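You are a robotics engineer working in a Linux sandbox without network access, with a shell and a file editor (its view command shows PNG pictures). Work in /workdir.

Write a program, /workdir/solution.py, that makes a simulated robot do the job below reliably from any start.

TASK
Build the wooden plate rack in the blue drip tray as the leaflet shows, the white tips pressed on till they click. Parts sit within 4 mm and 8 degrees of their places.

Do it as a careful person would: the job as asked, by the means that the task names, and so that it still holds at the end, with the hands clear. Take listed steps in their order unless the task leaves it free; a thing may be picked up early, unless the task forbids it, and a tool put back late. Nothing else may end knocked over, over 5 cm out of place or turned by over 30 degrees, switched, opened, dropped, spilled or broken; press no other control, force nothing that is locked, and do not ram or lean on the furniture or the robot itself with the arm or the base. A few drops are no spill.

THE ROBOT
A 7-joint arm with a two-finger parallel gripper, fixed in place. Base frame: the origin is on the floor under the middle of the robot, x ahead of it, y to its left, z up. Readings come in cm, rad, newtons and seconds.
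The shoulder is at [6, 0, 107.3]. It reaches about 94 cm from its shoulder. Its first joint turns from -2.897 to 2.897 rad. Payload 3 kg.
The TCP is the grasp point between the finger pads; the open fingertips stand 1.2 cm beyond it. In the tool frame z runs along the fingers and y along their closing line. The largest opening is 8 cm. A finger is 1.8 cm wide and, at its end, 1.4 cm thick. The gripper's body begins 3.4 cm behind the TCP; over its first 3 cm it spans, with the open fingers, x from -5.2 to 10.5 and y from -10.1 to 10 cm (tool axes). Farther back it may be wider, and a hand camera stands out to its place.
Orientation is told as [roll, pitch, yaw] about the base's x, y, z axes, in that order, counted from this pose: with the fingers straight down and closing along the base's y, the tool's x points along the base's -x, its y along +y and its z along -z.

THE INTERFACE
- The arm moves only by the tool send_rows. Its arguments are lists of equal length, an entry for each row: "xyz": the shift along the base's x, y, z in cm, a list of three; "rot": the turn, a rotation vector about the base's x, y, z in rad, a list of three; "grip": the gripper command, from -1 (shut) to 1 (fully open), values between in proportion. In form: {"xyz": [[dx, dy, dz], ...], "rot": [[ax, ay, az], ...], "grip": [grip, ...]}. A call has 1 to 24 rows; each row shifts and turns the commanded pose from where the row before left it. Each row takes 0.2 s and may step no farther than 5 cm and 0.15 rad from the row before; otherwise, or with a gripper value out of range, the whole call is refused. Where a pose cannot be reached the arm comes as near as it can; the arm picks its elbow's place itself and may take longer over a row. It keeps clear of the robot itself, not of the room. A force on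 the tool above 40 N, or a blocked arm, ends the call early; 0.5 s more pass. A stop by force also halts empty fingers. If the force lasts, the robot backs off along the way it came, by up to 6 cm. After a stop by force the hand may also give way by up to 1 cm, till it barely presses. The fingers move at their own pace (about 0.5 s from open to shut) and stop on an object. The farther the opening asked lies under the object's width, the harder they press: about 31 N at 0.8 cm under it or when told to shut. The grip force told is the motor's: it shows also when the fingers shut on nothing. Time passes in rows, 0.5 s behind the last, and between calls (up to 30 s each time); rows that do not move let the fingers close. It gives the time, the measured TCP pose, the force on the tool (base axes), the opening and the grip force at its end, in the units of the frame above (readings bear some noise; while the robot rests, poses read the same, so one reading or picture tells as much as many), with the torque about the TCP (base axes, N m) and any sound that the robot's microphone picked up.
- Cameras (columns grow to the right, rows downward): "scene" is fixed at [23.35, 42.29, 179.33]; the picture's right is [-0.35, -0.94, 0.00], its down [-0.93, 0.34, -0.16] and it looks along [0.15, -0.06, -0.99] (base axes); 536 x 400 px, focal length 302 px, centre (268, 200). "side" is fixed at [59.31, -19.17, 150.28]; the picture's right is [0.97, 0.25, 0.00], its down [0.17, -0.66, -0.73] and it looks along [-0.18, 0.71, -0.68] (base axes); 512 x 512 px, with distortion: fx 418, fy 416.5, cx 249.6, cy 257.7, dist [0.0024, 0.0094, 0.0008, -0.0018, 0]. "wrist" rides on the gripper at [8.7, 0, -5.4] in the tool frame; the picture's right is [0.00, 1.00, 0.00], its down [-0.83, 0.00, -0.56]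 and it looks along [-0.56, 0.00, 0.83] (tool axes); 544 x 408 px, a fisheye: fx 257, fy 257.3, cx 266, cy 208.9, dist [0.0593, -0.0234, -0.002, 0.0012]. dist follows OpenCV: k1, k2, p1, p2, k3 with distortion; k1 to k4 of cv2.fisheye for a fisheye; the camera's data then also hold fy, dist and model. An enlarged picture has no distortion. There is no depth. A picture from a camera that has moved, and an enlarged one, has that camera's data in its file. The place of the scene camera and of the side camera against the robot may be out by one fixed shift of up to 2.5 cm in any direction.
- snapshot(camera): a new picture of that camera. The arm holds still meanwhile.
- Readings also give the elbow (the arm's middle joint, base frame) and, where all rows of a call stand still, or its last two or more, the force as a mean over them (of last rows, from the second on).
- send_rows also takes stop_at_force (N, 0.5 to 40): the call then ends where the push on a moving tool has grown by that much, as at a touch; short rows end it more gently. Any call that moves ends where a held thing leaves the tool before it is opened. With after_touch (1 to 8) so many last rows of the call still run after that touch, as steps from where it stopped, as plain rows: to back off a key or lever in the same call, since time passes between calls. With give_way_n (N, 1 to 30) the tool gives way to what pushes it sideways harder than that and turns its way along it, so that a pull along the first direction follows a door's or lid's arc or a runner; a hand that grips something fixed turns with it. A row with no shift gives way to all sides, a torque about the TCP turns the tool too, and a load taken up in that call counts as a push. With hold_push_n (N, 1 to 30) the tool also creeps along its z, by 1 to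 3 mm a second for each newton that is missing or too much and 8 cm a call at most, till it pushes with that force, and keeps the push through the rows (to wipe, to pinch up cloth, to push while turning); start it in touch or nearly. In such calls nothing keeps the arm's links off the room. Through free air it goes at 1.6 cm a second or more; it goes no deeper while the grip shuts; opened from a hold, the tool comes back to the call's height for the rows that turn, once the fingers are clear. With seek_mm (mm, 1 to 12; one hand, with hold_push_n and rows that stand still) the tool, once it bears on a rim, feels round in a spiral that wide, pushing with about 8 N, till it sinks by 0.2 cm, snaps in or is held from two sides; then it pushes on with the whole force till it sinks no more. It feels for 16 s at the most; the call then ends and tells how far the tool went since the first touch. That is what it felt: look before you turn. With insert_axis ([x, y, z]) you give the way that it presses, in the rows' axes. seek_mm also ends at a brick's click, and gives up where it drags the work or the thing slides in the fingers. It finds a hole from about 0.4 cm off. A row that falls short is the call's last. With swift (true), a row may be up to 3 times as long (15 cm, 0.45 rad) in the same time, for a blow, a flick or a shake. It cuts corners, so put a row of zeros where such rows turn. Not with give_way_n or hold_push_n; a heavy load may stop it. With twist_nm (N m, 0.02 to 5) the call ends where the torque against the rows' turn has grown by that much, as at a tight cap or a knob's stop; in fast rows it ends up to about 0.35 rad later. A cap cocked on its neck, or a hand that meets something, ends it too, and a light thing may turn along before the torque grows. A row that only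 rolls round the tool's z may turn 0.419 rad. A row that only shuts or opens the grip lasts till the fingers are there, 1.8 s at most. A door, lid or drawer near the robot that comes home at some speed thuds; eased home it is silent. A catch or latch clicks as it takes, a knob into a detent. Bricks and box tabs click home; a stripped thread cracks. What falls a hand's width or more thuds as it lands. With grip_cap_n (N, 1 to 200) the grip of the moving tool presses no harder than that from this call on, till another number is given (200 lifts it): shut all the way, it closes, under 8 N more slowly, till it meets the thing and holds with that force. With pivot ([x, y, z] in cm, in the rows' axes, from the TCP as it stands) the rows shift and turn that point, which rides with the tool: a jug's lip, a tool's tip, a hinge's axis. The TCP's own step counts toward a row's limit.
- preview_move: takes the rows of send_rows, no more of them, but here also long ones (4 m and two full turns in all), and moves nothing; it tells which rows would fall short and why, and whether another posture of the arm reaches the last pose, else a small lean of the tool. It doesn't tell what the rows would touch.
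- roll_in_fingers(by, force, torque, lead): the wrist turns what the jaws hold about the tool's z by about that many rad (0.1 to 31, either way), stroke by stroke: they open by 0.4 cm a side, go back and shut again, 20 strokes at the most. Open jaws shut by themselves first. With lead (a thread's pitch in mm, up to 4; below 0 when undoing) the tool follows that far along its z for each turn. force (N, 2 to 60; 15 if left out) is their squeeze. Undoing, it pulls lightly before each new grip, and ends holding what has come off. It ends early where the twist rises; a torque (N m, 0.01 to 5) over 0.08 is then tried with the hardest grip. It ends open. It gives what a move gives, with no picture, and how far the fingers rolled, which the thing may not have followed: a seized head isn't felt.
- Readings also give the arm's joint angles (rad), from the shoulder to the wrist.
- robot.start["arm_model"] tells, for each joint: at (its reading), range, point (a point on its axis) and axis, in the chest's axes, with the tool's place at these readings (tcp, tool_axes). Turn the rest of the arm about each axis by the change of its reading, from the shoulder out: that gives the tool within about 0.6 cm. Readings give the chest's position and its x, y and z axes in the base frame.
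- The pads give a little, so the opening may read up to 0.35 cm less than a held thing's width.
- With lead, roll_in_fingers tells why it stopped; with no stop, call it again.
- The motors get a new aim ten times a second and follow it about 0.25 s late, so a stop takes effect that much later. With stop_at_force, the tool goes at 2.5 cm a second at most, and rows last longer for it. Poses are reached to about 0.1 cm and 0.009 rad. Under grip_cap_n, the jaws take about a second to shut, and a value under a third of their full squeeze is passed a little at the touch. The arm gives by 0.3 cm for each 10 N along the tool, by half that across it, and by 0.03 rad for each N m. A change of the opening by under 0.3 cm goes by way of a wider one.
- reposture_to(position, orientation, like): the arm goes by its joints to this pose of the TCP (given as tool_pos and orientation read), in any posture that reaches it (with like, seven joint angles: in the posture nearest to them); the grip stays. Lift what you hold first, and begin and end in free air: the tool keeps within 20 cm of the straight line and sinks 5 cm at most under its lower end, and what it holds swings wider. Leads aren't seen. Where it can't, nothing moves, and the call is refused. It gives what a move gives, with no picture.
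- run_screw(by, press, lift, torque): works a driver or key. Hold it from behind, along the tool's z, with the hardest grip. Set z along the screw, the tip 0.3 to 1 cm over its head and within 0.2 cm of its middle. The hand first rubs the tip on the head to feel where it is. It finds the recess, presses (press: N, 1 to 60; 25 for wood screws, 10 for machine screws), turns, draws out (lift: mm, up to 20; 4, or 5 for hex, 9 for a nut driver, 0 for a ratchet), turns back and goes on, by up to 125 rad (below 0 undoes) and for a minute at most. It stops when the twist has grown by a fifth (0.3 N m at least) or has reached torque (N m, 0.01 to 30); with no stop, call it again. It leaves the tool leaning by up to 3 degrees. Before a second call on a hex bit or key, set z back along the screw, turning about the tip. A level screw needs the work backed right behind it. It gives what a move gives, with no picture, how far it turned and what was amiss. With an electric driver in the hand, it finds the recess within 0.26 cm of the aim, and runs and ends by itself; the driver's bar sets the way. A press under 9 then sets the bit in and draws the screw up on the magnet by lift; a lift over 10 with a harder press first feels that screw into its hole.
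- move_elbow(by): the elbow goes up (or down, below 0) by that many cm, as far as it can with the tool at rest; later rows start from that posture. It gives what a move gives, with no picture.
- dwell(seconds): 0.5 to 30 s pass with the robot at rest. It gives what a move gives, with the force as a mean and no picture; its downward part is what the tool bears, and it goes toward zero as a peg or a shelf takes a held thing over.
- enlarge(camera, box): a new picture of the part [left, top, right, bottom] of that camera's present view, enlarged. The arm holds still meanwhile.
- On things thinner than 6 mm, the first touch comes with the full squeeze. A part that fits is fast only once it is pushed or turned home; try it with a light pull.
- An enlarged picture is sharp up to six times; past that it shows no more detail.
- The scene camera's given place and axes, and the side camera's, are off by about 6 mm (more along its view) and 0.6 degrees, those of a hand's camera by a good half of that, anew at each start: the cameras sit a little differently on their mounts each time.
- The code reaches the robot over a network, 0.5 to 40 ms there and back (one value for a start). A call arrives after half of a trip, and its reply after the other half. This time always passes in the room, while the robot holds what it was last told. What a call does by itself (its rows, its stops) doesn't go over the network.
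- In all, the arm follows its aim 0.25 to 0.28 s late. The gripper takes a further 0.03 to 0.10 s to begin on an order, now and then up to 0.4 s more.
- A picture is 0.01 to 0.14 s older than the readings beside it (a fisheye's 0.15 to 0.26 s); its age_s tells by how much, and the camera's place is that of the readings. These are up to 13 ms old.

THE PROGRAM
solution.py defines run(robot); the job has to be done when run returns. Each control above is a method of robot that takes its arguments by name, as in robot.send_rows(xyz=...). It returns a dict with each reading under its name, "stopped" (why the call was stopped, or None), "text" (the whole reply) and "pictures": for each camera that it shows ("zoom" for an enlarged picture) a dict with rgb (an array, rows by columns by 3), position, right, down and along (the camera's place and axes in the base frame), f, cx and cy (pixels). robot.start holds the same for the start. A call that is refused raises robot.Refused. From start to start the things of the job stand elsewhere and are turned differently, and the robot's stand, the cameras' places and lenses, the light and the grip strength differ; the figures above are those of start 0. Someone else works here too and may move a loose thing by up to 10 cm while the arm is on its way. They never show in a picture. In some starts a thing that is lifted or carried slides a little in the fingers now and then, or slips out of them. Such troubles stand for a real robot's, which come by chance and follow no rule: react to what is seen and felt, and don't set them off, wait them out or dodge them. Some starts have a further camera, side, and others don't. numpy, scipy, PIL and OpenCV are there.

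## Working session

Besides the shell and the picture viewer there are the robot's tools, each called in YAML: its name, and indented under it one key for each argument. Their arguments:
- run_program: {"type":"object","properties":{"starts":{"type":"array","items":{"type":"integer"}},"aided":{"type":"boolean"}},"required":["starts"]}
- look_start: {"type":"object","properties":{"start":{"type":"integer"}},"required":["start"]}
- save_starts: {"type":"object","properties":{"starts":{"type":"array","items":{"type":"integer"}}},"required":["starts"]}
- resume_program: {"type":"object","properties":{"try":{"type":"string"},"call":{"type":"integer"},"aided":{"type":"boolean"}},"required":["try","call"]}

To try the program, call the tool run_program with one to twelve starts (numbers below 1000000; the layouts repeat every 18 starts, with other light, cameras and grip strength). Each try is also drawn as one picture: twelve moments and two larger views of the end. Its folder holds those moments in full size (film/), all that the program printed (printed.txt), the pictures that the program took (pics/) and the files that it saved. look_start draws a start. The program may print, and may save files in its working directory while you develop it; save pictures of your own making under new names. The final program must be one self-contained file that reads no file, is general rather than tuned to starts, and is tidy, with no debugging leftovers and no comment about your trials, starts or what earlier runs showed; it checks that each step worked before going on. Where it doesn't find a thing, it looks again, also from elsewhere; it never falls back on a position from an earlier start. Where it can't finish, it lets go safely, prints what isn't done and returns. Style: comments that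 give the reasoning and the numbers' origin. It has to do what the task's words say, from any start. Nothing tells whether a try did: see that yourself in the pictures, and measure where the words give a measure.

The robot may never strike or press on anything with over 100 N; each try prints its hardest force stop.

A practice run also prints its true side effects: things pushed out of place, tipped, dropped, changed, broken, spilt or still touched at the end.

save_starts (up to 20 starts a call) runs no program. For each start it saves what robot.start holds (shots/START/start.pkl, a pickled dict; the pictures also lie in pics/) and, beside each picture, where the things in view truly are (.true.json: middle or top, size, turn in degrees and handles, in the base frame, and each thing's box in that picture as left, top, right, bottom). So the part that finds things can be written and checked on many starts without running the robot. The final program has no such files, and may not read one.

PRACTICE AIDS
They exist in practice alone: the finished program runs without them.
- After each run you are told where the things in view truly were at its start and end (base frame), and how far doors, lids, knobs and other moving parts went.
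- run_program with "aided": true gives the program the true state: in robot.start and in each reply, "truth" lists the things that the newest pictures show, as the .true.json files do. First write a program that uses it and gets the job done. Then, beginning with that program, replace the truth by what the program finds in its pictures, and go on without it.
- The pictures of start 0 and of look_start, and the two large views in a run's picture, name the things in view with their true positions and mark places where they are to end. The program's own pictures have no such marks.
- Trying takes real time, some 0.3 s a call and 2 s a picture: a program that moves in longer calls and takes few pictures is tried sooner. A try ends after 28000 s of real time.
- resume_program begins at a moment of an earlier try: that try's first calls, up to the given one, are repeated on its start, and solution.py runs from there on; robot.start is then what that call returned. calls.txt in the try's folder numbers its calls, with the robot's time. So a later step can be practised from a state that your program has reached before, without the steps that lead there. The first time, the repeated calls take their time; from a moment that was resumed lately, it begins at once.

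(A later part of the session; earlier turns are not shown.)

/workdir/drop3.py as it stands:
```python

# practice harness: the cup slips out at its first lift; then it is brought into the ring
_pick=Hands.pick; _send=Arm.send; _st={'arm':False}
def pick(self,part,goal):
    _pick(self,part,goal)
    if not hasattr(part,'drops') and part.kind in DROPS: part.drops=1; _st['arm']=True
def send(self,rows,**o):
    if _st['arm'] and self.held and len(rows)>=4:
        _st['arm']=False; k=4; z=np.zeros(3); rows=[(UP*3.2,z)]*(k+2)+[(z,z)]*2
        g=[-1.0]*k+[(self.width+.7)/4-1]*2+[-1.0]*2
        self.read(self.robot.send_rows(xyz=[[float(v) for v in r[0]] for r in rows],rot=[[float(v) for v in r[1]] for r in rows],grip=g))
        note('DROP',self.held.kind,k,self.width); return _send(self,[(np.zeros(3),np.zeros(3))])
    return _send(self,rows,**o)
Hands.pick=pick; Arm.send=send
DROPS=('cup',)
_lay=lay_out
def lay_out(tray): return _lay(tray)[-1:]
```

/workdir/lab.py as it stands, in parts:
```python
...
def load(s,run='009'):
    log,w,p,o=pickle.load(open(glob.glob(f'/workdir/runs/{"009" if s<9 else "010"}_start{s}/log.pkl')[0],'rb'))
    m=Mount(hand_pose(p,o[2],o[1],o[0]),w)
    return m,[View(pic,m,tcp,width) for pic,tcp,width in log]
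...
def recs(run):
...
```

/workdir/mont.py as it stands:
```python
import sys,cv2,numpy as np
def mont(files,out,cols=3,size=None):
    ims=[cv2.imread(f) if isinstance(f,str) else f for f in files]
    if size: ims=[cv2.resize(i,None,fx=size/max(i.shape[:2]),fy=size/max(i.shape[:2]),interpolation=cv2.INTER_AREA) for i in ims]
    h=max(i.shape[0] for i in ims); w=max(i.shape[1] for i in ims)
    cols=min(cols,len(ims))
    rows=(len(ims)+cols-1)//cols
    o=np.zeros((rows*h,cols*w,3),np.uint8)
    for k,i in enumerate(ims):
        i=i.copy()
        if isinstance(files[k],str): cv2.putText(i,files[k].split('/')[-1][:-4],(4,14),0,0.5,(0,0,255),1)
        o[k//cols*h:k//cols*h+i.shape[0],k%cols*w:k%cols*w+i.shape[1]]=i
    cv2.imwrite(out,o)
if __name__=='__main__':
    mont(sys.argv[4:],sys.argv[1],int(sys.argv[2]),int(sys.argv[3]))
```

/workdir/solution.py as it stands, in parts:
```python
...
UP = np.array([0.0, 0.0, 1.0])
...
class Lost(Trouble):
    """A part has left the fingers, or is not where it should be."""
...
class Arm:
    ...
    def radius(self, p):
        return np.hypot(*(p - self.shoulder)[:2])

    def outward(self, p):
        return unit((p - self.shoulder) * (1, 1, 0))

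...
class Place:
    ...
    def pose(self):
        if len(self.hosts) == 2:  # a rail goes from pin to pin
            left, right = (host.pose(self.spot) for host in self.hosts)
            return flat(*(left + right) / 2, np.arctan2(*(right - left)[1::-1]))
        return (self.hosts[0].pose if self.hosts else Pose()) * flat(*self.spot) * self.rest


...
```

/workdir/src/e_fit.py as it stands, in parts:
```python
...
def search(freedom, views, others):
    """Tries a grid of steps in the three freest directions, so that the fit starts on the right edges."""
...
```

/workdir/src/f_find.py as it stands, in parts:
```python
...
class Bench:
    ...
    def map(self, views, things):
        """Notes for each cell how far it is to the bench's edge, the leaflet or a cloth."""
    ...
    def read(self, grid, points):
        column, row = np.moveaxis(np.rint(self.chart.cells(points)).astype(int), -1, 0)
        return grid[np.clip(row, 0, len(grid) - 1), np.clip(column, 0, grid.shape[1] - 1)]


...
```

run_program:
  starts: [1,3,7,2,5,9,13,15]

```text
start 1: the program ran to its end; ended at 192 s after 79 calls; force stops 0; side effects: none; picture: runs/029_start1/film.png
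truly, at the start (base frame, cm): blue drip tray middle [46.1, 55.4, 74.8], turned -49.0 degrees; rack foot middle [32.5, 71.9, 76.0], turned 134.0 degrees; rack rail middle [19.8, 49.7, 75.0], turned 136.0 degrees; pale dowel middle [10.8, 75.0, 78.8], turned -58.0 degrees; pale dowel middle [13.5, 70.8, 78.8], turned -58.0 degrees; pale dowel middle [15.1, 77.7, 78.8], turned -58.0 degrees; pale dowel middle [17.7, 73.5, 78.8], turned -58.0 degrees; pale dowel middle [19.3, 80.4, 78.8], turned -58.0 degrees; dark peg middle [22.0, 76.2, 80.5], turned -58.0 degrees; rack foot middle [68.5, 40.3, 76.0], turned -38.0 degrees; rack rail middle [29.3, 48.6, 75.0], turned -41.0 degrees; pale dowel middle [47.7, 27.8, 78.8], turned -46.0 degrees; pale dowel middle [51.2, 24.2, 78.8], turned -46.0 degrees; pale dowel middle [51.3, 31.3, 78.8], turned -46.0 degrees; pale dowel middle [54.8, 27.7, 78.8], turned -46.0 degrees; pale dowel middle [54.9, 34.8, 78.8], turned -46.0 degrees
truly, at the end (base frame, cm): blue drip tray middle [46.1, 55.4, 74.8], turned -49.0 degrees; rack foot middle [32.5, 71.9, 76.0], turned 134.0 degrees; rack rail middle [19.8, 49.7, 75.0], turned 136.0 degrees; pale dowel middle [10.8, 75.0, 78.8], turned -58.0 degrees; pale dowel middle [13.5, 70.8, 78.8], turned -58.0 degrees; pale dowel middle [15.1, 77.7, 78.8], turned -58.0 degrees; pale dowel middle [17.7, 73.5, 78.8], turned -58.0 degrees; pale dowel middle [19.3, 80.4, 78.8], turned -58.0 degrees; dark peg middle [22.0, 76.2, 80.5], turned -58.0 degrees; rack foot middle [68.5, 40.3, 76.0], turned -38.0 degrees; rack rail middle [29.3, 48.6, 75.0], turned -41.0 degrees; pale dowel middle [47.7, 27.8, 78.8], turned -46.0 degrees; pale dowel middle [51.2, 24.2, 78.8], turned -46.0 degrees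; pale dowel middle [51.3, 31.3, 78.8], turned -46.0 degrees; pale dowel middle [54.8, 27.7, 78.8], turned -46.0 degrees; pale dowel middle [54.9, 34.8, 78.8], turned -46.0 degrees
Trouble: the cup has slipped out of the fingers.
missing []
done 1 real 366 cpu 59

start 3: the program ran to its end; ended at 294 s after 118 calls; force stops 0; side effects: none; picture: runs/029_start3/film.png
truly, at the start (base frame, cm): blue drip tray middle [53.4, 47.0, 74.8], turned -44.0 degrees; rack foot middle [38.6, 71.5, 76.0], turned -165.0 degrees; rack rail middle [35.8, 33.7, 75.0], turned -39.0 degrees; pale dowel middle [23.7, 57.4, 78.8], turned -29.0 degrees; pale dowel middle [28.1, 55.0, 78.8], turned -29.0 degrees; pale dowel middle [26.1, 61.7, 78.8], turned -29.0 degrees; pale dowel middle [30.5, 59.3, 78.8], turned -29.0 degrees; pale dowel middle [28.6, 66.1, 78.8], turned -29.0 degrees; dark peg middle [32.9, 63.7, 80.5], turned -29.0 degrees; rack foot middle [58.0, 24.6, 76.0], turned -52.0 degrees; rack rail middle [43.0, 36.8, 75.0], turned -44.0 degrees; pale dowel middle [59.9, 12.8, 78.8], turned -42.0 degrees; pale dowel middle [63.6, 9.4, 78.8], turned -42.0 degrees; pale dowel middle [63.2, 16.5, 78.8], turned -42.0 degrees; pale dowel middle [66.9, 13.1, 78.8], turned -42.0 degrees; pale dowel middle [66.5, 20.2, 78.8], turned -42.0 degrees
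truly, at the end (base frame, cm): blue drip tray middle [53.4, 47.0, 74.8], turned -44.0 degrees; rack foot middle [38.6, 71.5, 76.0], turned -165.0 degrees; rack rail middle [35.8, 33.7, 75.0], turned -39.0 degrees; pale dowel middle [23.7, 57.4, 78.8], turned -29.0 degrees; pale dowel middle [28.1, 55.0, 78.8], turned -29.0 degrees; pale dowel middle [26.1, 61.7, 78.8], turned -29.0 degrees; pale dowel middle [30.5, 59.3, 78.8], turned -29.0 degrees; pale dowel middle [28.6, 66.1, 78.8], turned -29.0 degrees; dark peg middle [32.9, 63.7, 80.5], turned -29.0 degrees; rack foot middle [58.0, 24.6, 76.0], turned -52.0 degrees; rack rail middle [43.0, 36.8, 75.0], turned -44.0 degrees; pale dowel middle [59.9, 12.8, 78.8], turned -42.0 degrees; pale dowel middle [63.6, 9.4, 78.8], turned -42.0 degrees; pale dowel middle [63.2, 16.5, 78.8], turned -42.0 degrees; pale dowel middle [66.9, 13.1, 78.8], turned -42.0 degrees; pale dowel middle [66.5, 20.2, 78.8], turned -42.0 degrees
Trouble: the cup is no longer where it was.
Trouble: the cup has slipped out of the fingers.
Trouble: the cup is not where it lay.
Trouble: the cup is not where it lay.
Trouble: the cup is not where it lay.
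Trouble: the cup is not where it lay.
missing ['cup']
done 0 real 509 cpu 97

start 7: the program ran to its end; ended at 187 s after 77 calls; force stops 0; side effects: none; picture: runs/029_start7/film.png
truly, at the start (base frame, cm): blue drip tray middle [70.8, 10.8, 74.8], turned -95.0 degrees; rack foot middle [73.1, 31.3, 76.0], turned -90.0 degrees; rack rail middle [50.2, 16.0, 75.0], turned -92.0 degrees; pale dowel middle [58.1, 45.3, 78.8], turned -110.0 degrees; pale dowel middle [56.5, 40.6, 78.8], turned -110.0 degrees; pale dowel middle [62.9, 43.6, 78.8], turned -110.0 degrees; pale dowel middle [61.2, 38.9, 78.8], turned -110.0 degrees; pale dowel middle [67.6, 41.9, 78.8], turned -110.0 degrees; dark peg middle [65.9, 37.2, 80.5], turned -110.0 degrees; rack foot middle [57.1, -26.1, 76.0], turned -93.0 degrees; rack rail middle [55.3, 13.8, 75.0], turned -93.0 degrees; pale dowel middle [50.1, -14.7, 78.8], turned -96.0 degrees; pale dowel middle [49.6, -19.7, 78.8], turned -96.0 degrees; pale dowel middle [55.0, -15.3, 78.8], turned -96.0 degrees; pale dowel middle [54.5, -20.2, 78.8], turned -96.0 degrees; pale dowel middle [60.0, -15.8, 78.8], turned -96.0 degrees
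truly, at the end (base frame, cm): blue drip tray middle [70.8, 10.8, 74.8], turned -95.0 degrees; rack foot middle [73.1, 31.3, 76.0], turned -90.0 degrees; rack rail middle [50.2, 16.0, 75.0], turned -92.0 degrees; pale dowel middle [58.1, 45.3, 78.8], turned -110.0 degrees; pale dowel middle [56.5, 40.6, 78.8], turned -110.0 degrees; pale dowel middle [62.9, 43.6, 78.8], turned -110.0 degrees; pale dowel middle [61.2, 38.9, 78.8], turned -110.0 degrees; pale dowel middle [67.6, 41.9, 78.8], turned -110.0 degrees; dark peg middle [65.9, 37.2, 80.5], turned -110.0 degrees; rack foot middle [57.1, -26.1, 76.0], turned -93.0 degrees; rack rail middle [55.3, 13.8, 75.0], turned -93.0 degrees; pale dowel middle [50.1, -14.7, 78.8], turned -96.0 degrees; pale dowel middle [49.6, -19.7, 78.8], turned -96.0 degrees; pale dowel middle [55.0, -15.3, 78.8], turned -96.0 degrees; pale dowel middle [54.5, -20.2, 78.8], turned -96.0 degrees; pale dowel middle [60.0, -15.8, 78.8], turned -96.0 degrees
Trouble: the cup has slipped out of the fingers.
missing []
done 1 real 363 cpu 59

start 2: the program ran to its end; ended at 198 s after 81 calls; force stops 0; side effects: none; picture: runs/029_start2/film.png
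truly, at the start (base frame, cm): blue drip tray middle [51.6, 52.5, 74.8], turned -41.0 degrees; rack foot middle [29.8, 60.9, 76.0], turned -47.0 degrees; rack rail middle [32.4, 39.6, 75.0], turned 134.0 degrees; pale dowel middle [22.7, 70.6, 78.8], turned -33.0 degrees; pale dowel middle [26.9, 67.9, 78.8], turned -33.0 degrees; pale dowel middle [25.4, 74.8, 78.8], turned -33.0 degrees; pale dowel middle [29.6, 72.1, 78.8], turned -33.0 degrees; pale dowel middle [28.1, 79.0, 78.8], turned -33.0 degrees; dark peg middle [32.3, 76.3, 80.5], turned -33.0 degrees; rack foot middle [63.1, 36.9, 76.0], turned -44.0 degrees; rack rail middle [44.1, 36.5, 75.0], turned -45.0 degrees; pale dowel middle [61.7, 26.6, 78.8], turned -81.0 degrees; pale dowel middle [62.5, 21.7, 78.8], turned -81.0 degrees; pale dowel middle [66.7, 27.4, 78.8], turned -81.0 degrees; pale dowel middle [67.4, 22.5, 78.8], turned -81.0 degrees; pale dowel middle [71.6, 28.2, 78.8], turned -81.0 degrees
truly, at the end (base frame, cm): blue drip tray middle [51.6, 52.5, 74.8], turned -41.0 degrees; rack foot middle [29.8, 60.9, 76.0], turned -47.0 degrees; rack rail middle [32.4, 39.6, 75.0], turned 134.0 degrees; pale dowel middle [22.7, 70.6, 78.8], turned -33.0 degrees; pale dowel middle [26.9, 67.9, 78.8], turned -33.0 degrees; pale dowel middle [25.4, 74.8, 78.8], turned -33.0 degrees; pale dowel middle [29.6, 72.1, 78.8], turned -33.0 degrees; pale dowel middle [28.1, 79.0, 78.8], turned -33.0 degrees; dark peg middle [32.3, 76.3, 80.5], turned -33.0 degrees; rack foot middle [63.1, 36.9, 76.0], turned -44.0 degrees; rack rail middle [44.1, 36.5, 75.0], turned -45.0 degrees; pale dowel middle [61.7, 26.6, 78.8], turned -81.0 degrees; pale dowel middle [62.5, 21.7, 78.8], turned -81.0 degrees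; pale dowel middle [66.7, 27.4, 78.8], turned -81.0 degrees; pale dowel middle [67.4, 22.5, 78.8], turned -81.0 degrees; pale dowel middle [71.6, 28.2, 78.8], turned -81.0 degrees
Trouble: the cup has slipped out of the fingers.
missing []
done 1 real 374 cpu 61

start 5: the program ran to its end; ended at 133 s after 55 calls; force stops 0; side effects: none; picture: runs/029_start5/film.png
truly, at the start (base frame, cm): blue drip tray middle [49.1, 51.3, 74.8], turned -45.0 degrees; rack foot middle [29.1, 62.8, 76.0], turned -48.0 degrees; rack rail middle [32.3, 40.0, 75.0], turned -50.0 degrees; pale dowel middle [15.6, 64.3, 78.8], turned -46.0 degrees; pale dowel middle [19.0, 60.7, 78.8], turned -46.0 degrees; pale dowel middle [19.2, 67.8, 78.8], turned -46.0 degrees; pale dowel middle [22.7, 64.2, 78.8], turned -46.0 degrees; pale dowel middle [22.8, 71.3, 78.8], turned -46.0 degrees; dark peg middle [26.3, 67.6, 80.5], turned -46.0 degrees; rack foot middle [64.3, 31.7, 76.0], turned -45.0 degrees; rack rail middle [37.1, 42.8, 75.0], turned -43.0 degrees; pale dowel middle [62.0, 17.9, 78.8], turned -35.0 degrees; pale dowel middle [66.1, 15.1, 78.8], turned -35.0 degrees; pale dowel middle [64.9, 22.0, 78.8], turned -35.0 degrees; pale dowel middle [69.0, 19.1, 78.8], turned -35.0 degrees; pale dowel middle [67.7, 26.1, 78.8], turned -35.0 degrees
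truly, at the end (base frame, cm): blue drip tray middle [49.1, 51.3, 74.8], turned -45.0 degrees; rack foot middle [29.1, 62.8, 76.0], turned -48.0 degrees; rack rail middle [32.3, 40.0, 75.0], turned -50.0 degrees; pale dowel middle [15.6, 64.3, 78.8], turned -46.0 degrees; pale dowel middle [19.0, 60.7, 78.8], turned -46.0 degrees; pale dowel middle [19.2, 67.8, 78.8], turned -46.0 degrees; pale dowel middle [22.7, 64.2, 78.8], turned -46.0 degrees; pale dowel middle [22.8, 71.3, 78.8], turned -46.0 degrees; dark peg middle [26.3, 67.6, 80.5], turned -46.0 degrees; rack foot middle [64.3, 31.7, 76.0], turned -45.0 degrees; rack rail middle [37.1, 42.8, 75.0], turned -43.0 degrees; pale dowel middle [62.0, 17.9, 78.8], turned -35.0 degrees; pale dowel middle [66.1, 15.1, 78.8], turned -35.0 degrees; pale dowel middle [64.9, 22.0, 78.8], turned -35.0 degrees; pale dowel middle [69.0, 19.1, 78.8], turned -35.0 degrees; pale dowel middle [67.7, 26.1, 78.8], turned -35.0 degrees
Trouble: the cup is no longer where it was.
Trouble: there is no way to take the cup.
Trouble: there is no way to take the cup.
Trouble: there is no way to take the cup.
Trouble: there is no way to take the cup.
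Trouble: there is no way to take the cup.
missing ['cup']
done 0 real 295 cpu 54

start 9: the program ran to its end; ended at 196 s after 81 calls; force stops 0; side effects: none; picture: runs/029_start9/film.png
truly, at the start (base frame, cm): blue drip tray middle [53.2, 47.9, 74.8], turned -48.0 degrees; rack foot middle [42.2, 68.2, 76.0], turned -47.0 degrees; rack rail middle [23.7, 48.0, 75.0], turned -42.0 degrees; pale dowel middle [19.1, 59.9, 78.8], turned -41.0 degrees; pale dowel middle [22.9, 56.6, 78.8], turned -41.0 degrees; pale dowel middle [22.4, 63.7, 78.8], turned -41.0 degrees; pale dowel middle [26.2, 60.4, 78.8], turned -41.0 degrees; pale dowel middle [25.7, 67.4, 78.8], turned -41.0 degrees; dark peg middle [29.4, 64.1, 80.5], turned -41.0 degrees; rack foot middle [65.3, 31.8, 76.0], turned -45.0 degrees; rack rail middle [43.8, 35.9, 75.0], turned -41.0 degrees; pale dowel middle [61.1, 20.4, 78.8], turned -41.0 degrees; pale dowel middle [64.9, 17.1, 78.8], turned -41.0 degrees; pale dowel middle [64.4, 24.2, 78.8], turned -41.0 degrees; pale dowel middle [68.2, 20.8, 78.8], turned -41.0 degrees; pale dowel middle [67.7, 27.9, 78.8], turned -41.0 degrees
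truly, at the end (base frame, cm): blue drip tray middle [53.2, 47.9, 74.8], turned -48.0 degrees; rack foot middle [42.2, 68.2, 76.0], turned -47.0 degrees; rack rail middle [23.7, 48.0, 75.0], turned -42.0 degrees; pale dowel middle [19.1, 59.9, 78.8], turned -41.0 degrees; pale dowel middle [22.9, 56.6, 78.8], turned -41.0 degrees; pale dowel middle [22.4, 63.7, 78.8], turned -41.0 degrees; pale dowel middle [26.2, 60.4, 78.8], turned -41.0 degrees; pale dowel middle [25.7, 67.4, 78.8], turned -41.0 degrees; dark peg middle [29.4, 64.1, 80.5], turned -41.0 degrees; rack foot middle [65.3, 31.8, 76.0], turned -45.0 degrees; rack rail middle [43.8, 35.9, 75.0], turned -41.0 degrees; pale dowel middle [61.1, 20.4, 78.8], turned -41.0 degrees; pale dowel middle [64.9, 17.1, 78.8], turned -41.0 degrees; pale dowel middle [64.4, 24.2, 78.8], turned -41.0 degrees; pale dowel middle [68.2, 20.8, 78.8], turned -41.0 degrees; pale dowel middle [67.7, 27.9, 78.8], turned -41.0 degrees
Trouble: the cup has slipped out of the fingers.
missing []
done 1 real 376 cpu 63

start 13: the program ran to its end; ended at 323 s after 126 calls; force stops 0; side effects: none; picture: runs/029_start13/film.png
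truly, at the start (base frame, cm): blue drip tray middle [53.5, 46.0, 74.8], turned -45.0 degrees; rack foot middle [39.1, 62.7, 76.0], turned -43.0 degrees; rack rail middle [26.4, 43.1, 75.0], turned 137.0 degrees; pale dowel middle [19.8, 57.6, 78.8], turned -38.0 degrees; pale dowel middle [23.7, 54.5, 78.8], turned -38.0 degrees; pale dowel middle [22.9, 61.6, 78.8], turned -38.0 degrees; pale dowel middle [26.8, 58.4, 78.8], turned -38.0 degrees; pale dowel middle [26.0, 65.5, 78.8], turned -38.0 degrees; dark peg middle [30.0, 62.4, 80.5], turned -38.0 degrees; rack foot middle [70.3, 32.9, 76.0], turned -35.0 degrees; rack rail middle [40.1, 39.0, 75.0], turned -45.0 degrees; pale dowel middle [70.0, 22.2, 78.8], turned -39.0 degrees; pale dowel middle [73.9, 19.1, 78.8], turned -39.0 degrees; pale dowel middle [73.2, 26.1, 78.8], turned -39.0 degrees; pale dowel middle [77.1, 22.9, 78.8], turned -39.0 degrees; pale dowel middle [76.4, 30.0, 78.8], turned -39.0 degrees
truly, at the end (base frame, cm): blue drip tray middle [53.5, 46.0, 74.8], turned -45.0 degrees; rack foot middle [39.1, 62.7, 76.0], turned -43.0 degrees; rack rail middle [26.4, 43.1, 75.0], turned 137.0 degrees; pale dowel middle [19.8, 57.6, 78.8], turned -38.0 degrees; pale dowel middle [23.7, 54.5, 78.8], turned -38.0 degrees; pale dowel middle [22.9, 61.6, 78.8], turned -38.0 degrees; pale dowel middle [26.8, 58.4, 78.8], turned -38.0 degrees; pale dowel middle [26.0, 65.5, 78.8], turned -38.0 degrees; dark peg middle [30.0, 62.4, 80.5], turned -38.0 degrees; rack foot middle [70.3, 32.9, 76.0], turned -35.0 degrees; rack rail middle [40.1, 39.0, 75.0], turned -45.0 degrees; pale dowel middle [70.0, 22.2, 78.8], turned -39.0 degrees; pale dowel middle [73.9, 19.0, 78.8], turned -39.0 degrees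; pale dowel middle [73.2, 26.1, 78.8], turned -39.0 degrees; pale dowel middle [77.1, 22.9, 78.8], turned -39.0 degrees; pale dowel middle [76.3, 29.9, 78.8], turned -39.0 degrees
Trouble: the cup has slipped out of the fingers.
Trouble: the cup is not where it lay.
Trouble: the cup is not where it lay.
Trouble: the cup is not where it lay.
Trouble: the cup is not where it lay.
Trouble: the cup is not where it lay.
missing ['cup']
done 0 real 523 cpu 102

start 15: the program ran to its end; ended at 195 s after 80 calls; force stops 0; side effects: none; picture: runs/029_start15/film.png
truly, at the start (base frame, cm): blue drip tray middle [44.8, 52.2, 74.8], turned -48.0 degrees; rack foot middle [22.6, 60.1, 76.0], turned -38.0 degrees; rack rail middle [36.3, 28.3, 75.0], turned -43.0 degrees; pale dowel middle [11.1, 67.2, 78.8], turned -54.0 degrees; pale dowel middle [14.0, 63.1, 78.8], turned -54.0 degrees; pale dowel middle [15.1, 70.1, 78.8], turned -54.0 degrees; pale dowel middle [18.1, 66.1, 78.8], turned -54.0 degrees; pale dowel middle [19.2, 73.1, 78.8], turned -54.0 degrees; dark peg middle [22.1, 69.0, 80.5], turned -54.0 degrees; rack foot middle [58.2, 37.5, 76.0], turned -40.0 degrees; rack rail middle [32.3, 39.9, 75.0], turned -41.0 degrees; pale dowel middle [55.7, 26.6, 78.8], turned -61.0 degrees; pale dowel middle [58.2, 22.2, 78.8], turned -61.0 degrees; pale dowel middle [60.1, 29.0, 78.8], turned -61.0 degrees; pale dowel middle [62.5, 24.6, 78.8], turned -61.0 degrees; pale dowel middle [64.5, 31.4, 78.8], turned -61.0 degrees
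truly, at the end (base frame, cm): blue drip tray middle [44.8, 52.2, 74.8], turned -48.0 degrees; rack foot middle [22.6, 60.1, 76.0], turned -38.0 degrees; rack rail middle [36.3, 28.3, 75.0], turned -43.0 degrees; pale dowel middle [11.1, 67.2, 78.8], turned -54.0 degrees; pale dowel middle [14.0, 63.1, 78.8], turned -54.0 degrees; pale dowel middle [15.1, 70.1, 78.8], turned -54.0 degrees; pale dowel middle [18.1, 66.1, 78.8], turned -54.0 degrees; pale dowel middle [19.2, 73.1, 78.8], turned -54.0 degrees; dark peg middle [22.1, 69.0, 80.5], turned -54.0 degrees; rack foot middle [58.2, 37.5, 76.0], turned -40.0 degrees; rack rail middle [32.3, 39.9, 75.0], turned -41.0 degrees; pale dowel middle [55.7, 26.6, 78.8], turned -61.0 degrees; pale dowel middle [58.2, 22.2, 78.8], turned -61.0 degrees; pale dowel middle [60.1, 29.0, 78.8], turned -61.0 degrees; pale dowel middle [62.5, 24.6, 78.8], turned -61.0 degrees; pale dowel middle [64.5, 31.4, 78.8], turned -61.0 degrees
Trouble: the cup has slipped out of the fingers.
missing []
done 1 real 386 cpu 64
```

```bash
cd /workdir && for s in 5 3 13; do echo == $s; awk '/===== cup/{f=1} f' runs/029_start$s/notes.txt | grep -v "  start\|guess\|slots" | cut -c1-130 | head -22; done; echo == 1; awk '/DROP/{f=1} f' runs/029_start1/notes.txt | grep -v "  start" | cut -c1-150; for s in 2 7 9 15; do echo == $s; grep -E "recovered|spot|pick|down|after" runs/029_start$s/notes.txt | cut -c1-110 | tail -n +2; done
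```

```text
== 5
 24 ===== cup 87.10
 26 sight cup 0.45 208.00
 26 pick cup [0.000 0.000 7.90] [0.52 -0.62 -0.000] 7.40 0.98 -0.04
 29 sight cup 0.12 200.00
 29 TROUBLE the cup is no longer where it was
 32 sight cup 0.46 200.00
 32 TROUBLE there is no way to take the cup
 36 followed cup [87.61 51.02 73.97]
 36 TROUBLE there is no way to take the cup
 40 followed cup [87.57 50.98 73.97]
 40 TROUBLE there is no way to take the cup
 44 followed cup [87.58 50.99 73.97]
 44 TROUBLE there is no way to take the cup
 48 followed cup [87.61 50.99 73.97]
 48 TROUBLE there is no way to take the cup
== 3
 24 ===== cup 90.50
 26 sight cup 0.42 219.00
 26 pick cup [0.000 0.000 7.90] [0.27 -0.12 0.000] 7.40 2.70 -0.07
 29 sight cup 0.09 208.00
 29 TROUBLE the cup is no longer where it was
 32 sight cup 0.43 209.00
 34 sight cup 0.40 208.00
 34 pick cup [0.000 0.000 7.90] [0.52 -0.38 -0.000] 7.40 3.61 0.09
 37 sight cup 0.37 208.00
 37 near [0.16 0.23 0.000] 0.00
 42 grip 5.56 34.70 (-0.80 -0.30 1.30) [-0.031 0.017 -0.014]
 43    extra {'heard': 'thud'}
 43 DROP cup 4 0.00
 44 TROUBLE the cup has slipped out of the fingers
 60 recovered cup 1 [92.70 35.96 76.83] [-0.000 1.00 0.000]
 60 drag cup inf None
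 60 TROUBLE the cup is not where it lay
 77 recovered cup 1 [92.87 35.98 76.83] [-0.000 1.00 0.000]
 77 drag cup inf None
 77 TROUBLE the cup is not where it lay
 94 recovered cup 1 [92.06 35.95 76.83] [0.003 1.00 0.028]
 94 drag cup inf None
== 13
 24 ===== cup 90.00
 26 sight cup 0.37 208.00
 26 pick cup [0.000 0.000 7.90] [0.53 -0.62 0.000] 7.40 1.64 0.05
 29 sight cup 0.33 200.00
 29 near [0.009 -0.10 0.000] 0.00
 32 grip 5.49 34.30 (0.10 0.00 -0.80) [0.012 -0.013 0.047]
 33    extra {'heard': 'thud'}
 33 DROP cup 4 0.00
 34 TROUBLE the cup has slipped out of the fingers
 51 recovered cup 1 [93.54 28.56 76.83] [0.000 1.00 0.011]
 51 drag cup inf None
 51 TROUBLE the cup is not where it lay
 68 recovered cup 1 [93.51 28.55 76.79] [-0.000 1.00 -0.000]
 68 drag cup inf None
 68 TROUBLE the cup is not where it lay
 85 recovered cup 1 [93.52 28.57 76.82] [0.000 1.00 0.011]
 85 drag cup inf None
 85 TROUBLE the cup is not where it lay
102 recovered cup 1 [93.54 28.55 76.79] [-0.000 1.00 -0.000]
102 drag cup inf None
102 TROUBLE the cup is not where it lay
119 recovered cup 1 [93.53 28.57 76.79] [-0.000 1.00 -0.000]
== 1
 34 DROP cup 4 0.00
 35 TROUBLE the cup has slipped out of the fingers
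 43 guess 0.48 654.00 0 [60.01 17.29 78.50] [0.000 0.000 1.00]
 50 guess 0.54 654.00 0 [60.02 17.32 78.50] [0.000 0.000 1.00]
 50 recovered cup 0 [60.02 17.32 78.50] [0.000 0.000 1.00]
 52 sight cup 0.36 219.00
 52 pick cup [0.000 0.000 7.90] [0.26 0.000 0.000] 7.40 23.94 -0.05
 55 sight cup 0.39 208.00
 55 near [-0.041 0.010 0.000] 0.00
 58 grip 5.47 22.20 (-0.30 0.40 -0.30) [-0.093 0.072 0.019]
 60 host ((tray (0.57 322.00) [0.10 -0.028 0.000] [0.000 0.000 0.000]))
 64 seat cup ((0.65 [-0.21 -0.031 0.083] -0.01) (0.83 [-0.22 -0.042 0.20] -0.00)) 184.00
 64 host ((tray (0.61 109.00) [-0.11 0.052 0.000] [0.000 0.000 -0.001]))
 68 mouth [-0.062 0.017 0.045] [0.002 -0.004 -0.001] (0.00 0.20 0.30)
 69 down 10 [0.030 0.061 -0.20] (-0.80 -1.50 1.40) [0.002 -0.004 -0.001]
 72 after cup 0.64 194.00 [-0.10 -0.028 0.000] -0.00
 79 after cup 0.57 597.00 [0.024 -0.046 -0.000] 0.00
== 2
 52 recovered cup 0 [78.95 45.13 78.56] [0.000 0.000 1.00]
 54 pick cup [0.000 0.000 7.90] [0.52 -0.38 0.000] 7.40 1.33 -0.03
 71 down 10 [-0.007 0.026 -0.22] (-0.30 -0.20 0.50) [-0.001 0.002 0.001]
 74 after cup 0.48 182.00 [-0.18 -0.009 -0.000] -0.00
 81 after cup 0.60 530.00 [0.080 0.033 0.000] -0.00
== 7
 50 recovered cup 0 [68.55 -17.02 78.48] [0.000 0.000 1.00]
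 52 pick cup [0.000 0.000 7.90] [-0.26 0.000 0.000] 7.40 15.85 0.00
 67 down 10 [-0.029 0.062 -0.20] (-1.30 -0.60 1.40) [-0.004 0.004 0.000]
 70 after cup 0.58 194.00 [-0.21 0.042 -0.000] -0.00
 77 after cup 0.54 531.00 [-0.094 0.032 -0.000] -0.00
== 9
 51 recovered cup 0 [82.28 38.48 78.49] [0.000 0.000 1.00]
 53 pick cup [0.000 0.000 7.90] [0.52 -0.38 0.000] 7.40 1.97 0.06
 71 down 10 [0.012 0.12 -0.18] (-1.20 0.90 0.90) [0.002 0.004 0.000]
 74 after cup 0.49 183.00 [-0.12 0.060 0.000] -0.00
 81 after cup 0.57 531.00 [0.13 0.093 -0.000] -0.00
== 15
 51 recovered cup 0 [73.83 43.39 78.45] [0.000 0.000 1.00]
 53 pick cup [0.000 0.000 7.90] [0.52 -0.25 0.000] 7.40 4.88 -0.04
 70 down 10 [-0.025 0.12 -0.21] (1.10 -0.90 0.30) [-0.001 -0.005 0.002]
 73 after cup 0.59 193.00 [-0.094 0.027 0.000] 0.00
 80 after cup 0.48 531.00 [0.12 0.003 -0.000] 0.00
```

```bash
cd /workdir && cat > t30.py <<'EOF'
from lab import *
import os,re
for run in sorted(os.listdir('runs')):
    if run[:3] not in('016','018','019','026','025','028','029') or not os.path.exists(f'runs/{run}/recs.pkl'): continue
    try: raw=pickle.load(open(f'runs/{run}/recs.pkl','rb'))
    except Exception: continue
    L=open(f'runs/{run}/notes.txt').read().split('\n'); grips=[int(l.split()[0]) for l in L if ' grip ' in l]; ev=[int(l.split()[0]) for l in L if re.search(' grip | slid | stroke |recovered|DROP',l)]
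    out=[]; prev=None
    for r in raw:
        T=r[5]
        if prev is not None and len(T)==len(prev[5]) and r[0]>24 and r[6]<0 and prev[6]<0 and not any(prev[0]<=e<=r[0] for e in ev):
            for a,b in zip(prev[5],T):
                if a[0]==b[0] and a[3]<0 and b[3]<0 and np.linalg.norm(a[1]-b[1])>2.5: out.append((a[0],'n',sum(g<r[0] for g in grips),'d',round(np.linalg.norm(a[1]-b[1]),1),'r',round(np.hypot(a[1][0]-6,a[1][1])),round(np.hypot(b[1][0]-6,b[1][1]))))
        prev=r
    if out: print(run,*[' '.join(map(str,o))+';' for o in out])
EOF
python3 t30.py
```

```text
016_start25 rail n 2 d 7.0 r 51 49;
018_start42 rail n 5 d 5.0 r 58 63;
018_start44 tip n 19 d 8.2 r 59 62;
018_start45 foot n 1 d 8.0 r 67 75;
019_start53 tip n 17 d 5.4 r 67 63;
025_start78 rail n 6 d 9.0 r 66 57;
025_start81 rail n 5 d 7.2 r 51 47;
026_start111 rail n 2 d 10.5 r 52 53; rail n 2 d 4.9 r 53 50;
029_start3 cup n 0 d 8.3 r 80 84;
029_start5 cup n 0 d 7.1 r 89 96;
```

```bash
cd /workdir && python3 - <<'EOF'
s=open('drop3.py').read()
s=s.replace("k=4; z=np.zeros(3); rows=[(UP*3.2,z)]*(k+2)+[(z,z)]*2","k=6; z=np.zeros(3); rg=np.random.default_rng(int(self.robot.start['pictures']['wrist']['rgb'].sum()%100000)); o=self.outward(self.pose.p); a=rg.uniform(0,6.28); ax=np.array([np.cos(a),np.sin(a),0]); inw=np.clip(self.radius(self.pose.p)-72,0,9); rows=[(UP*3,z)]*2+[(-o*inw/3,ax*.13)]*3+[(z,ax*.13)]+[(z,z)]*4")
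s=s.replace("[(self.width+.7)/4-1]*2+[-1.0]*2","[1.0]*4").replace("return _send(self,[(np.zeros(3),np.zeros(3))])","_send(self,[(UP*4,z)]*3) if 0 else None; h=self.held; self.held=None; self.opening=8; _send(self,[(UP*4,z)]*3+[(z,-ax*.13)]*4); raise Lost(h,'was dropped')")
s=s.replace("rg=np.random","rg=np.random").replace("o=self.outward","ow=self.outward").replace("(-o*inw/3","(-ow*inw/3")
open('drop4.py','w').write(s)
EOF
cat src/*.py dbg.py drop4.py > solution.py
```

```text
(no output)
```

run_program:
  starts: [1,7,15,2,9,12]

```text
start 1: the program ran to its end; ended at 170 s after 62 calls; force stops 0; side effects: none; picture: runs/030_start1/film.png
truly, at the start (base frame, cm): blue drip tray middle [46.1, 55.4, 74.8], turned -49.0 degrees; rack foot middle [32.5, 71.9, 76.0], turned 134.0 degrees; rack rail middle [19.8, 49.7, 75.0], turned 136.0 degrees; pale dowel middle [10.8, 75.0, 78.8], turned -58.0 degrees; pale dowel middle [13.5, 70.8, 78.8], turned -58.0 degrees; pale dowel middle [15.1, 77.7, 78.8], turned -58.0 degrees; pale dowel middle [17.7, 73.5, 78.8], turned -58.0 degrees; pale dowel middle [19.3, 80.4, 78.8], turned -58.0 degrees; dark peg middle [22.0, 76.2, 80.5], turned -58.0 degrees; rack foot middle [68.5, 40.3, 76.0], turned -38.0 degrees; rack rail middle [29.3, 48.6, 75.0], turned -41.0 degrees; pale dowel middle [47.7, 27.8, 78.8], turned -46.0 degrees; pale dowel middle [51.2, 24.2, 78.8], turned -46.0 degrees; pale dowel middle [51.3, 31.3, 78.8], turned -46.0 degrees; pale dowel middle [54.8, 27.7, 78.8], turned -46.0 degrees; pale dowel middle [54.9, 34.8, 78.8], turned -46.0 degrees
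truly, at the end (base frame, cm): blue drip tray middle [46.1, 55.4, 74.8], turned -49.0 degrees; rack foot middle [32.5, 71.9, 76.0], turned 134.0 degrees; rack rail middle [19.8, 49.7, 75.0], turned 136.0 degrees; pale dowel middle [10.8, 75.0, 78.8], turned -58.0 degrees; pale dowel middle [13.5, 70.8, 78.8], turned -58.0 degrees; pale dowel middle [15.1, 77.7, 78.8], turned -58.0 degrees; pale dowel middle [17.7, 73.5, 78.8], turned -58.0 degrees; pale dowel middle [19.3, 80.4, 78.8], turned -58.0 degrees; dark peg middle [22.0, 76.2, 80.5], turned -58.0 degrees; rack foot middle [68.5, 40.3, 76.0], turned -38.0 degrees; rack rail middle [29.3, 48.6, 75.0], turned -41.0 degrees; pale dowel middle [47.7, 27.8, 78.8], turned -46.0 degrees; pale dowel middle [51.2, 24.2, 78.8], turned -46.0 degrees; pale dowel middle [51.3, 31.3, 78.8], turned -46.0 degrees; pale dowel middle [54.8, 27.7, 78.8], turned -46.0 degrees; pale dowel middle [54.9, 34.8, 78.8], turned -46.0 degrees
Trouble: the cup was dropped.
Trouble: there is no room to set the peg aside.
Trouble: there is no room to set the peg aside.
Trouble: there is no room to set the peg aside.
Trouble: there is no room to set the peg aside.
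Trouble: there is no room to set the peg aside.
missing ['cup']
done 0 real 288 cpu 64

start 7: the program ran to its end; ended at 189 s after 78 calls; force stops 0; side effects: none; picture: runs/030_start7/film.png
truly, at the start (base frame, cm): blue drip tray middle [70.8, 10.8, 74.8], turned -95.0 degrees; rack foot middle [73.1, 31.3, 76.0], turned -90.0 degrees; rack rail middle [50.2, 16.0, 75.0], turned -92.0 degrees; pale dowel middle [58.1, 45.3, 78.8], turned -110.0 degrees; pale dowel middle [56.5, 40.6, 78.8], turned -110.0 degrees; pale dowel middle [62.9, 43.6, 78.8], turned -110.0 degrees; pale dowel middle [61.2, 38.9, 78.8], turned -110.0 degrees; pale dowel middle [67.6, 41.9, 78.8], turned -110.0 degrees; dark peg middle [65.9, 37.2, 80.5], turned -110.0 degrees; rack foot middle [57.1, -26.1, 76.0], turned -93.0 degrees; rack rail middle [55.3, 13.8, 75.0], turned -93.0 degrees; pale dowel middle [50.1, -14.7, 78.8], turned -96.0 degrees; pale dowel middle [49.6, -19.7, 78.8], turned -96.0 degrees; pale dowel middle [55.0, -15.3, 78.8], turned -96.0 degrees; pale dowel middle [54.5, -20.2, 78.8], turned -96.0 degrees; pale dowel middle [60.0, -15.8, 78.8], turned -96.0 degrees
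truly, at the end (base frame, cm): blue drip tray middle [70.8, 10.8, 74.8], turned -95.0 degrees; rack foot middle [73.1, 31.3, 76.0], turned -90.0 degrees; rack rail middle [50.2, 16.0, 75.0], turned -92.0 degrees; pale dowel middle [58.1, 45.3, 78.8], turned -110.0 degrees; pale dowel middle [56.5, 40.6, 78.8], turned -110.0 degrees; pale dowel middle [62.9, 43.6, 78.8], turned -110.0 degrees; pale dowel middle [61.2, 38.9, 78.8], turned -110.0 degrees; pale dowel middle [67.6, 41.9, 78.8], turned -110.0 degrees; dark peg middle [65.9, 37.2, 80.5], turned -110.0 degrees; rack foot middle [57.1, -26.1, 76.0], turned -93.0 degrees; rack rail middle [55.3, 13.8, 75.0], turned -93.0 degrees; pale dowel middle [50.1, -14.7, 78.8], turned -96.0 degrees; pale dowel middle [49.6, -19.7, 78.8], turned -96.0 degrees; pale dowel middle [55.0, -15.3, 78.8], turned -96.0 degrees; pale dowel middle [54.5, -20.2, 78.8], turned -96.0 degrees; pale dowel middle [60.0, -15.8, 78.8], turned -96.0 degrees
Trouble: the cup was dropped.
missing []
done 1 real 313 cpu 59

start 15: the program ran to its end; ended at 240 s after 63 calls; force stops 0; side effects: none; picture: runs/030_start15/film.png
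truly, at the start (base frame, cm): blue drip tray middle [44.8, 52.2, 74.8], turned -48.0 degrees; rack foot middle [22.6, 60.1, 76.0], turned -38.0 degrees; rack rail middle [36.3, 28.3, 75.0], turned -43.0 degrees; pale dowel middle [11.1, 67.2, 78.8], turned -54.0 degrees; pale dowel middle [14.0, 63.1, 78.8], turned -54.0 degrees; pale dowel middle [15.1, 70.1, 78.8], turned -54.0 degrees; pale dowel middle [18.1, 66.1, 78.8], turned -54.0 degrees; pale dowel middle [19.2, 73.1, 78.8], turned -54.0 degrees; dark peg middle [22.1, 69.0, 80.5], turned -54.0 degrees; rack foot middle [58.2, 37.5, 76.0], turned -40.0 degrees; rack rail middle [32.3, 39.9, 75.0], turned -41.0 degrees; pale dowel middle [55.7, 26.6, 78.8], turned -61.0 degrees; pale dowel middle [58.2, 22.2, 78.8], turned -61.0 degrees; pale dowel middle [60.1, 29.0, 78.8], turned -61.0 degrees; pale dowel middle [62.5, 24.6, 78.8], turned -61.0 degrees; pale dowel middle [64.5, 31.4, 78.8], turned -61.0 degrees
truly, at the end (base frame, cm): blue drip tray middle [44.8, 52.2, 74.8], turned -48.0 degrees; rack foot middle [22.6, 60.1, 76.0], turned -38.0 degrees; rack rail middle [36.3, 28.3, 75.0], turned -43.0 degrees; pale dowel middle [11.1, 67.2, 78.8], turned -54.0 degrees; pale dowel middle [14.0, 63.1, 78.8], turned -54.0 degrees; pale dowel middle [15.1, 70.1, 78.8], turned -54.0 degrees; pale dowel middle [18.1, 66.1, 78.8], turned -54.0 degrees; pale dowel middle [19.2, 73.1, 78.8], turned -54.0 degrees; dark peg middle [22.1, 69.0, 80.5], turned -54.0 degrees; rack foot middle [58.2, 37.5, 76.0], turned -40.0 degrees; rack rail middle [32.3, 39.9, 75.0], turned -41.0 degrees; pale dowel middle [55.7, 26.6, 78.8], turned -61.0 degrees; pale dowel middle [58.2, 22.2, 78.8], turned -61.0 degrees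; pale dowel middle [60.1, 29.0, 78.8], turned -61.0 degrees; pale dowel middle [62.5, 24.6, 78.8], turned -61.0 degrees; pale dowel middle [64.5, 31.4, 78.8], turned -61.0 degrees
Trouble: the cup was dropped.
Trouble: there is no room to set the cup aside.
Trouble: there is no room to set the cup aside.
Trouble: there is no room to set the cup aside.
Trouble: there is no room to set the cup aside.
Trouble: there is no room to set the cup aside.
missing ['cup']
done 0 real 426 cpu 136

start 2: the program ran to its end; ended at 197 s after 82 calls; force stops 0; side effects: none; picture: runs/030_start2/film.png
truly, at the start (base frame, cm): blue drip tray middle [51.6, 52.5, 74.8], turned -41.0 degrees; rack foot middle [29.8, 60.9, 76.0], turned -47.0 degrees; rack rail middle [32.4, 39.6, 75.0], turned 134.0 degrees; pale dowel middle [22.7, 70.6, 78.8], turned -33.0 degrees; pale dowel middle [26.9, 67.9, 78.8], turned -33.0 degrees; pale dowel middle [25.4, 74.8, 78.8], turned -33.0 degrees; pale dowel middle [29.6, 72.1, 78.8], turned -33.0 degrees; pale dowel middle [28.1, 79.0, 78.8], turned -33.0 degrees; dark peg middle [32.3, 76.3, 80.5], turned -33.0 degrees; rack foot middle [63.1, 36.9, 76.0], turned -44.0 degrees; rack rail middle [44.1, 36.5, 75.0], turned -45.0 degrees; pale dowel middle [61.7, 26.6, 78.8], turned -81.0 degrees; pale dowel middle [62.5, 21.7, 78.8], turned -81.0 degrees; pale dowel middle [66.7, 27.4, 78.8], turned -81.0 degrees; pale dowel middle [67.4, 22.5, 78.8], turned -81.0 degrees; pale dowel middle [71.6, 28.2, 78.8], turned -81.0 degrees
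truly, at the end (base frame, cm): blue drip tray middle [51.6, 52.5, 74.8], turned -41.0 degrees; rack foot middle [29.8, 60.9, 76.0], turned -47.0 degrees; rack rail middle [32.4, 39.6, 75.0], turned 134.0 degrees; pale dowel middle [22.7, 70.6, 78.8], turned -33.0 degrees; pale dowel middle [26.9, 67.9, 78.8], turned -33.0 degrees; pale dowel middle [25.4, 74.8, 78.8], turned -33.0 degrees; pale dowel middle [29.6, 72.1, 78.8], turned -33.0 degrees; pale dowel middle [28.1, 79.0, 78.8], turned -33.0 degrees; dark peg middle [32.3, 76.3, 80.5], turned -33.0 degrees; rack foot middle [63.1, 36.9, 76.0], turned -44.0 degrees; rack rail middle [44.1, 36.5, 75.0], turned -45.0 degrees; pale dowel middle [61.7, 26.6, 78.8], turned -81.0 degrees; pale dowel middle [62.5, 21.7, 78.8], turned -81.0 degrees; pale dowel middle [66.7, 27.4, 78.8], turned -81.0 degrees; pale dowel middle [67.4, 22.5, 78.8], turned -81.0 degrees; pale dowel middle [71.6, 28.2, 78.8], turned -81.0 degrees
Trouble: the cup was dropped.
missing []
done 1 real 347 cpu 62

start 9: the program ran to its end; ended at 295 s after 147 calls; force stops 0; side effects: none; picture: runs/030_start9/film.png
truly, at the start (base frame, cm): blue drip tray middle [53.2, 47.9, 74.8], turned -48.0 degrees; rack foot middle [42.2, 68.2, 76.0], turned -47.0 degrees; rack rail middle [23.7, 48.0, 75.0], turned -42.0 degrees; pale dowel middle [19.1, 59.9, 78.8], turned -41.0 degrees; pale dowel middle [22.9, 56.6, 78.8], turned -41.0 degrees; pale dowel middle [22.4, 63.7, 78.8], turned -41.0 degrees; pale dowel middle [26.2, 60.4, 78.8], turned -41.0 degrees; pale dowel middle [25.7, 67.4, 78.8], turned -41.0 degrees; dark peg middle [29.4, 64.1, 80.5], turned -41.0 degrees; rack foot middle [65.3, 31.8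, 76.0], turned -45.0 degrees; rack rail middle [43.8, 35.9, 75.0], turned -41.0 degrees; pale dowel middle [61.1, 20.4, 78.8], turned -41.0 degrees; pale dowel middle [64.9, 17.1, 78.8], turned -41.0 degrees; pale dowel middle [64.4, 24.2, 78.8], turned -41.0 degrees; pale dowel middle [68.2, 20.8, 78.8], turned -41.0 degrees; pale dowel middle [67.7, 27.9, 78.8], turned -41.0 degrees
truly, at the end (base frame, cm): blue drip tray middle [53.2, 47.9, 74.8], turned -48.0 degrees; rack foot middle [42.2, 68.2, 76.0], turned -47.0 degrees; rack rail middle [23.7, 48.0, 75.0], turned -42.0 degrees; pale dowel middle [19.1, 59.9, 78.8], turned -41.0 degrees; pale dowel middle [22.9, 56.6, 78.8], turned -41.0 degrees; pale dowel middle [22.4, 63.7, 78.8], turned -41.0 degrees; pale dowel middle [26.2, 60.4, 78.8], turned -41.0 degrees; pale dowel middle [25.7, 67.4, 78.8], turned -41.0 degrees; dark peg middle [29.4, 64.1, 80.5], turned -41.0 degrees; rack foot middle [65.3, 31.8, 76.0], turned -45.0 degrees; rack rail middle [43.8, 35.9, 75.0], turned -41.0 degrees; pale dowel middle [61.1, 20.4, 78.8], turned -41.0 degrees; pale dowel middle [64.9, 17.1, 78.8], turned -41.0 degrees; pale dowel middle [64.4, 24.2, 78.8], turned -41.0 degrees; pale dowel middle [68.2, 20.8, 78.8], turned -41.0 degrees; pale dowel middle [67.7, 27.9, 78.8], turned -41.0 degrees
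Trouble: the cup was dropped.
Trouble: the cup did not go in.
Trouble: the cup is no longer where it was.
missing []
done 1 real 499 cpu 72

start 12: the program ran to its end; ended at 199 s after 64 calls; force stops 0; side effects: none; picture: runs/030_start12/film.png
truly, at the start (base frame, cm): blue drip tray middle [54.9, 54.6, 74.8], turned -45.0 degrees; rack foot middle [40.2, 78.1, 76.0], turned -176.0 degrees; rack rail middle [43.5, 35.9, 75.0], turned -43.0 degrees; pale dowel middle [19.5, 65.5, 78.8], turned -44.0 degrees; pale dowel middle [23.1, 62.0, 78.8], turned -44.0 degrees; pale dowel middle [23.0, 69.1, 78.8], turned -44.0 degrees; pale dowel middle [26.6, 65.6, 78.8], turned -44.0 degrees; pale dowel middle [26.4, 72.7, 78.8], turned -44.0 degrees; dark peg middle [30.0, 69.3, 80.5], turned -44.0 degrees; rack foot middle [71.5, 43.1, 76.0], turned -45.0 degrees; rack rail middle [43.6, 43.1, 75.0], turned -45.0 degrees; pale dowel middle [70.4, 22.0, 78.8], turned -14.0 degrees; pale dowel middle [75.3, 20.9, 78.8], turned -14.0 degrees; pale dowel middle [71.6, 26.9, 78.8], turned -14.0 degrees; pale dowel middle [76.4, 25.7, 78.8], turned -14.0 degrees; pale dowel middle [72.7, 31.8, 78.8], turned -14.0 degrees
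truly, at the end (base frame, cm): blue drip tray middle [54.9, 54.6, 74.8], turned -45.0 degrees; rack foot middle [40.2, 78.1, 76.0], turned -176.0 degrees; rack rail middle [43.5, 35.9, 75.0], turned -43.0 degrees; pale dowel middle [19.5, 65.5, 78.8], turned -44.0 degrees; pale dowel middle [23.1, 62.0, 78.8], turned -44.0 degrees; pale dowel middle [23.0, 69.1, 78.8], turned -44.0 degrees; pale dowel middle [26.6, 65.6, 78.8], turned -44.0 degrees; pale dowel middle [26.4, 72.7, 78.8], turned -44.0 degrees; dark peg middle [30.0, 69.3, 80.5], turned -44.0 degrees; rack foot middle [71.5, 43.1, 76.0], turned -45.0 degrees; rack rail middle [43.6, 43.1, 75.0], turned -45.0 degrees; pale dowel middle [70.4, 22.0, 78.8], turned -14.0 degrees; pale dowel middle [75.3, 20.9, 78.8], turned -14.0 degrees; pale dowel middle [71.6, 26.9, 78.8], turned -14.0 degrees; pale dowel middle [76.4, 25.7, 78.8], turned -14.0 degrees; pale dowel middle [72.7, 31.8, 78.8], turned -14.0 degrees
Trouble: the cup was dropped.
Trouble: there is no room to set the cup aside.
Trouble: there is no room to set the cup aside.
Trouble: there is no room to set the cup aside.
Trouble: there is no room to set the cup aside.
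Trouble: there is no room to set the cup aside.
missing ['cup']
done 0 real 347 cpu 87
```

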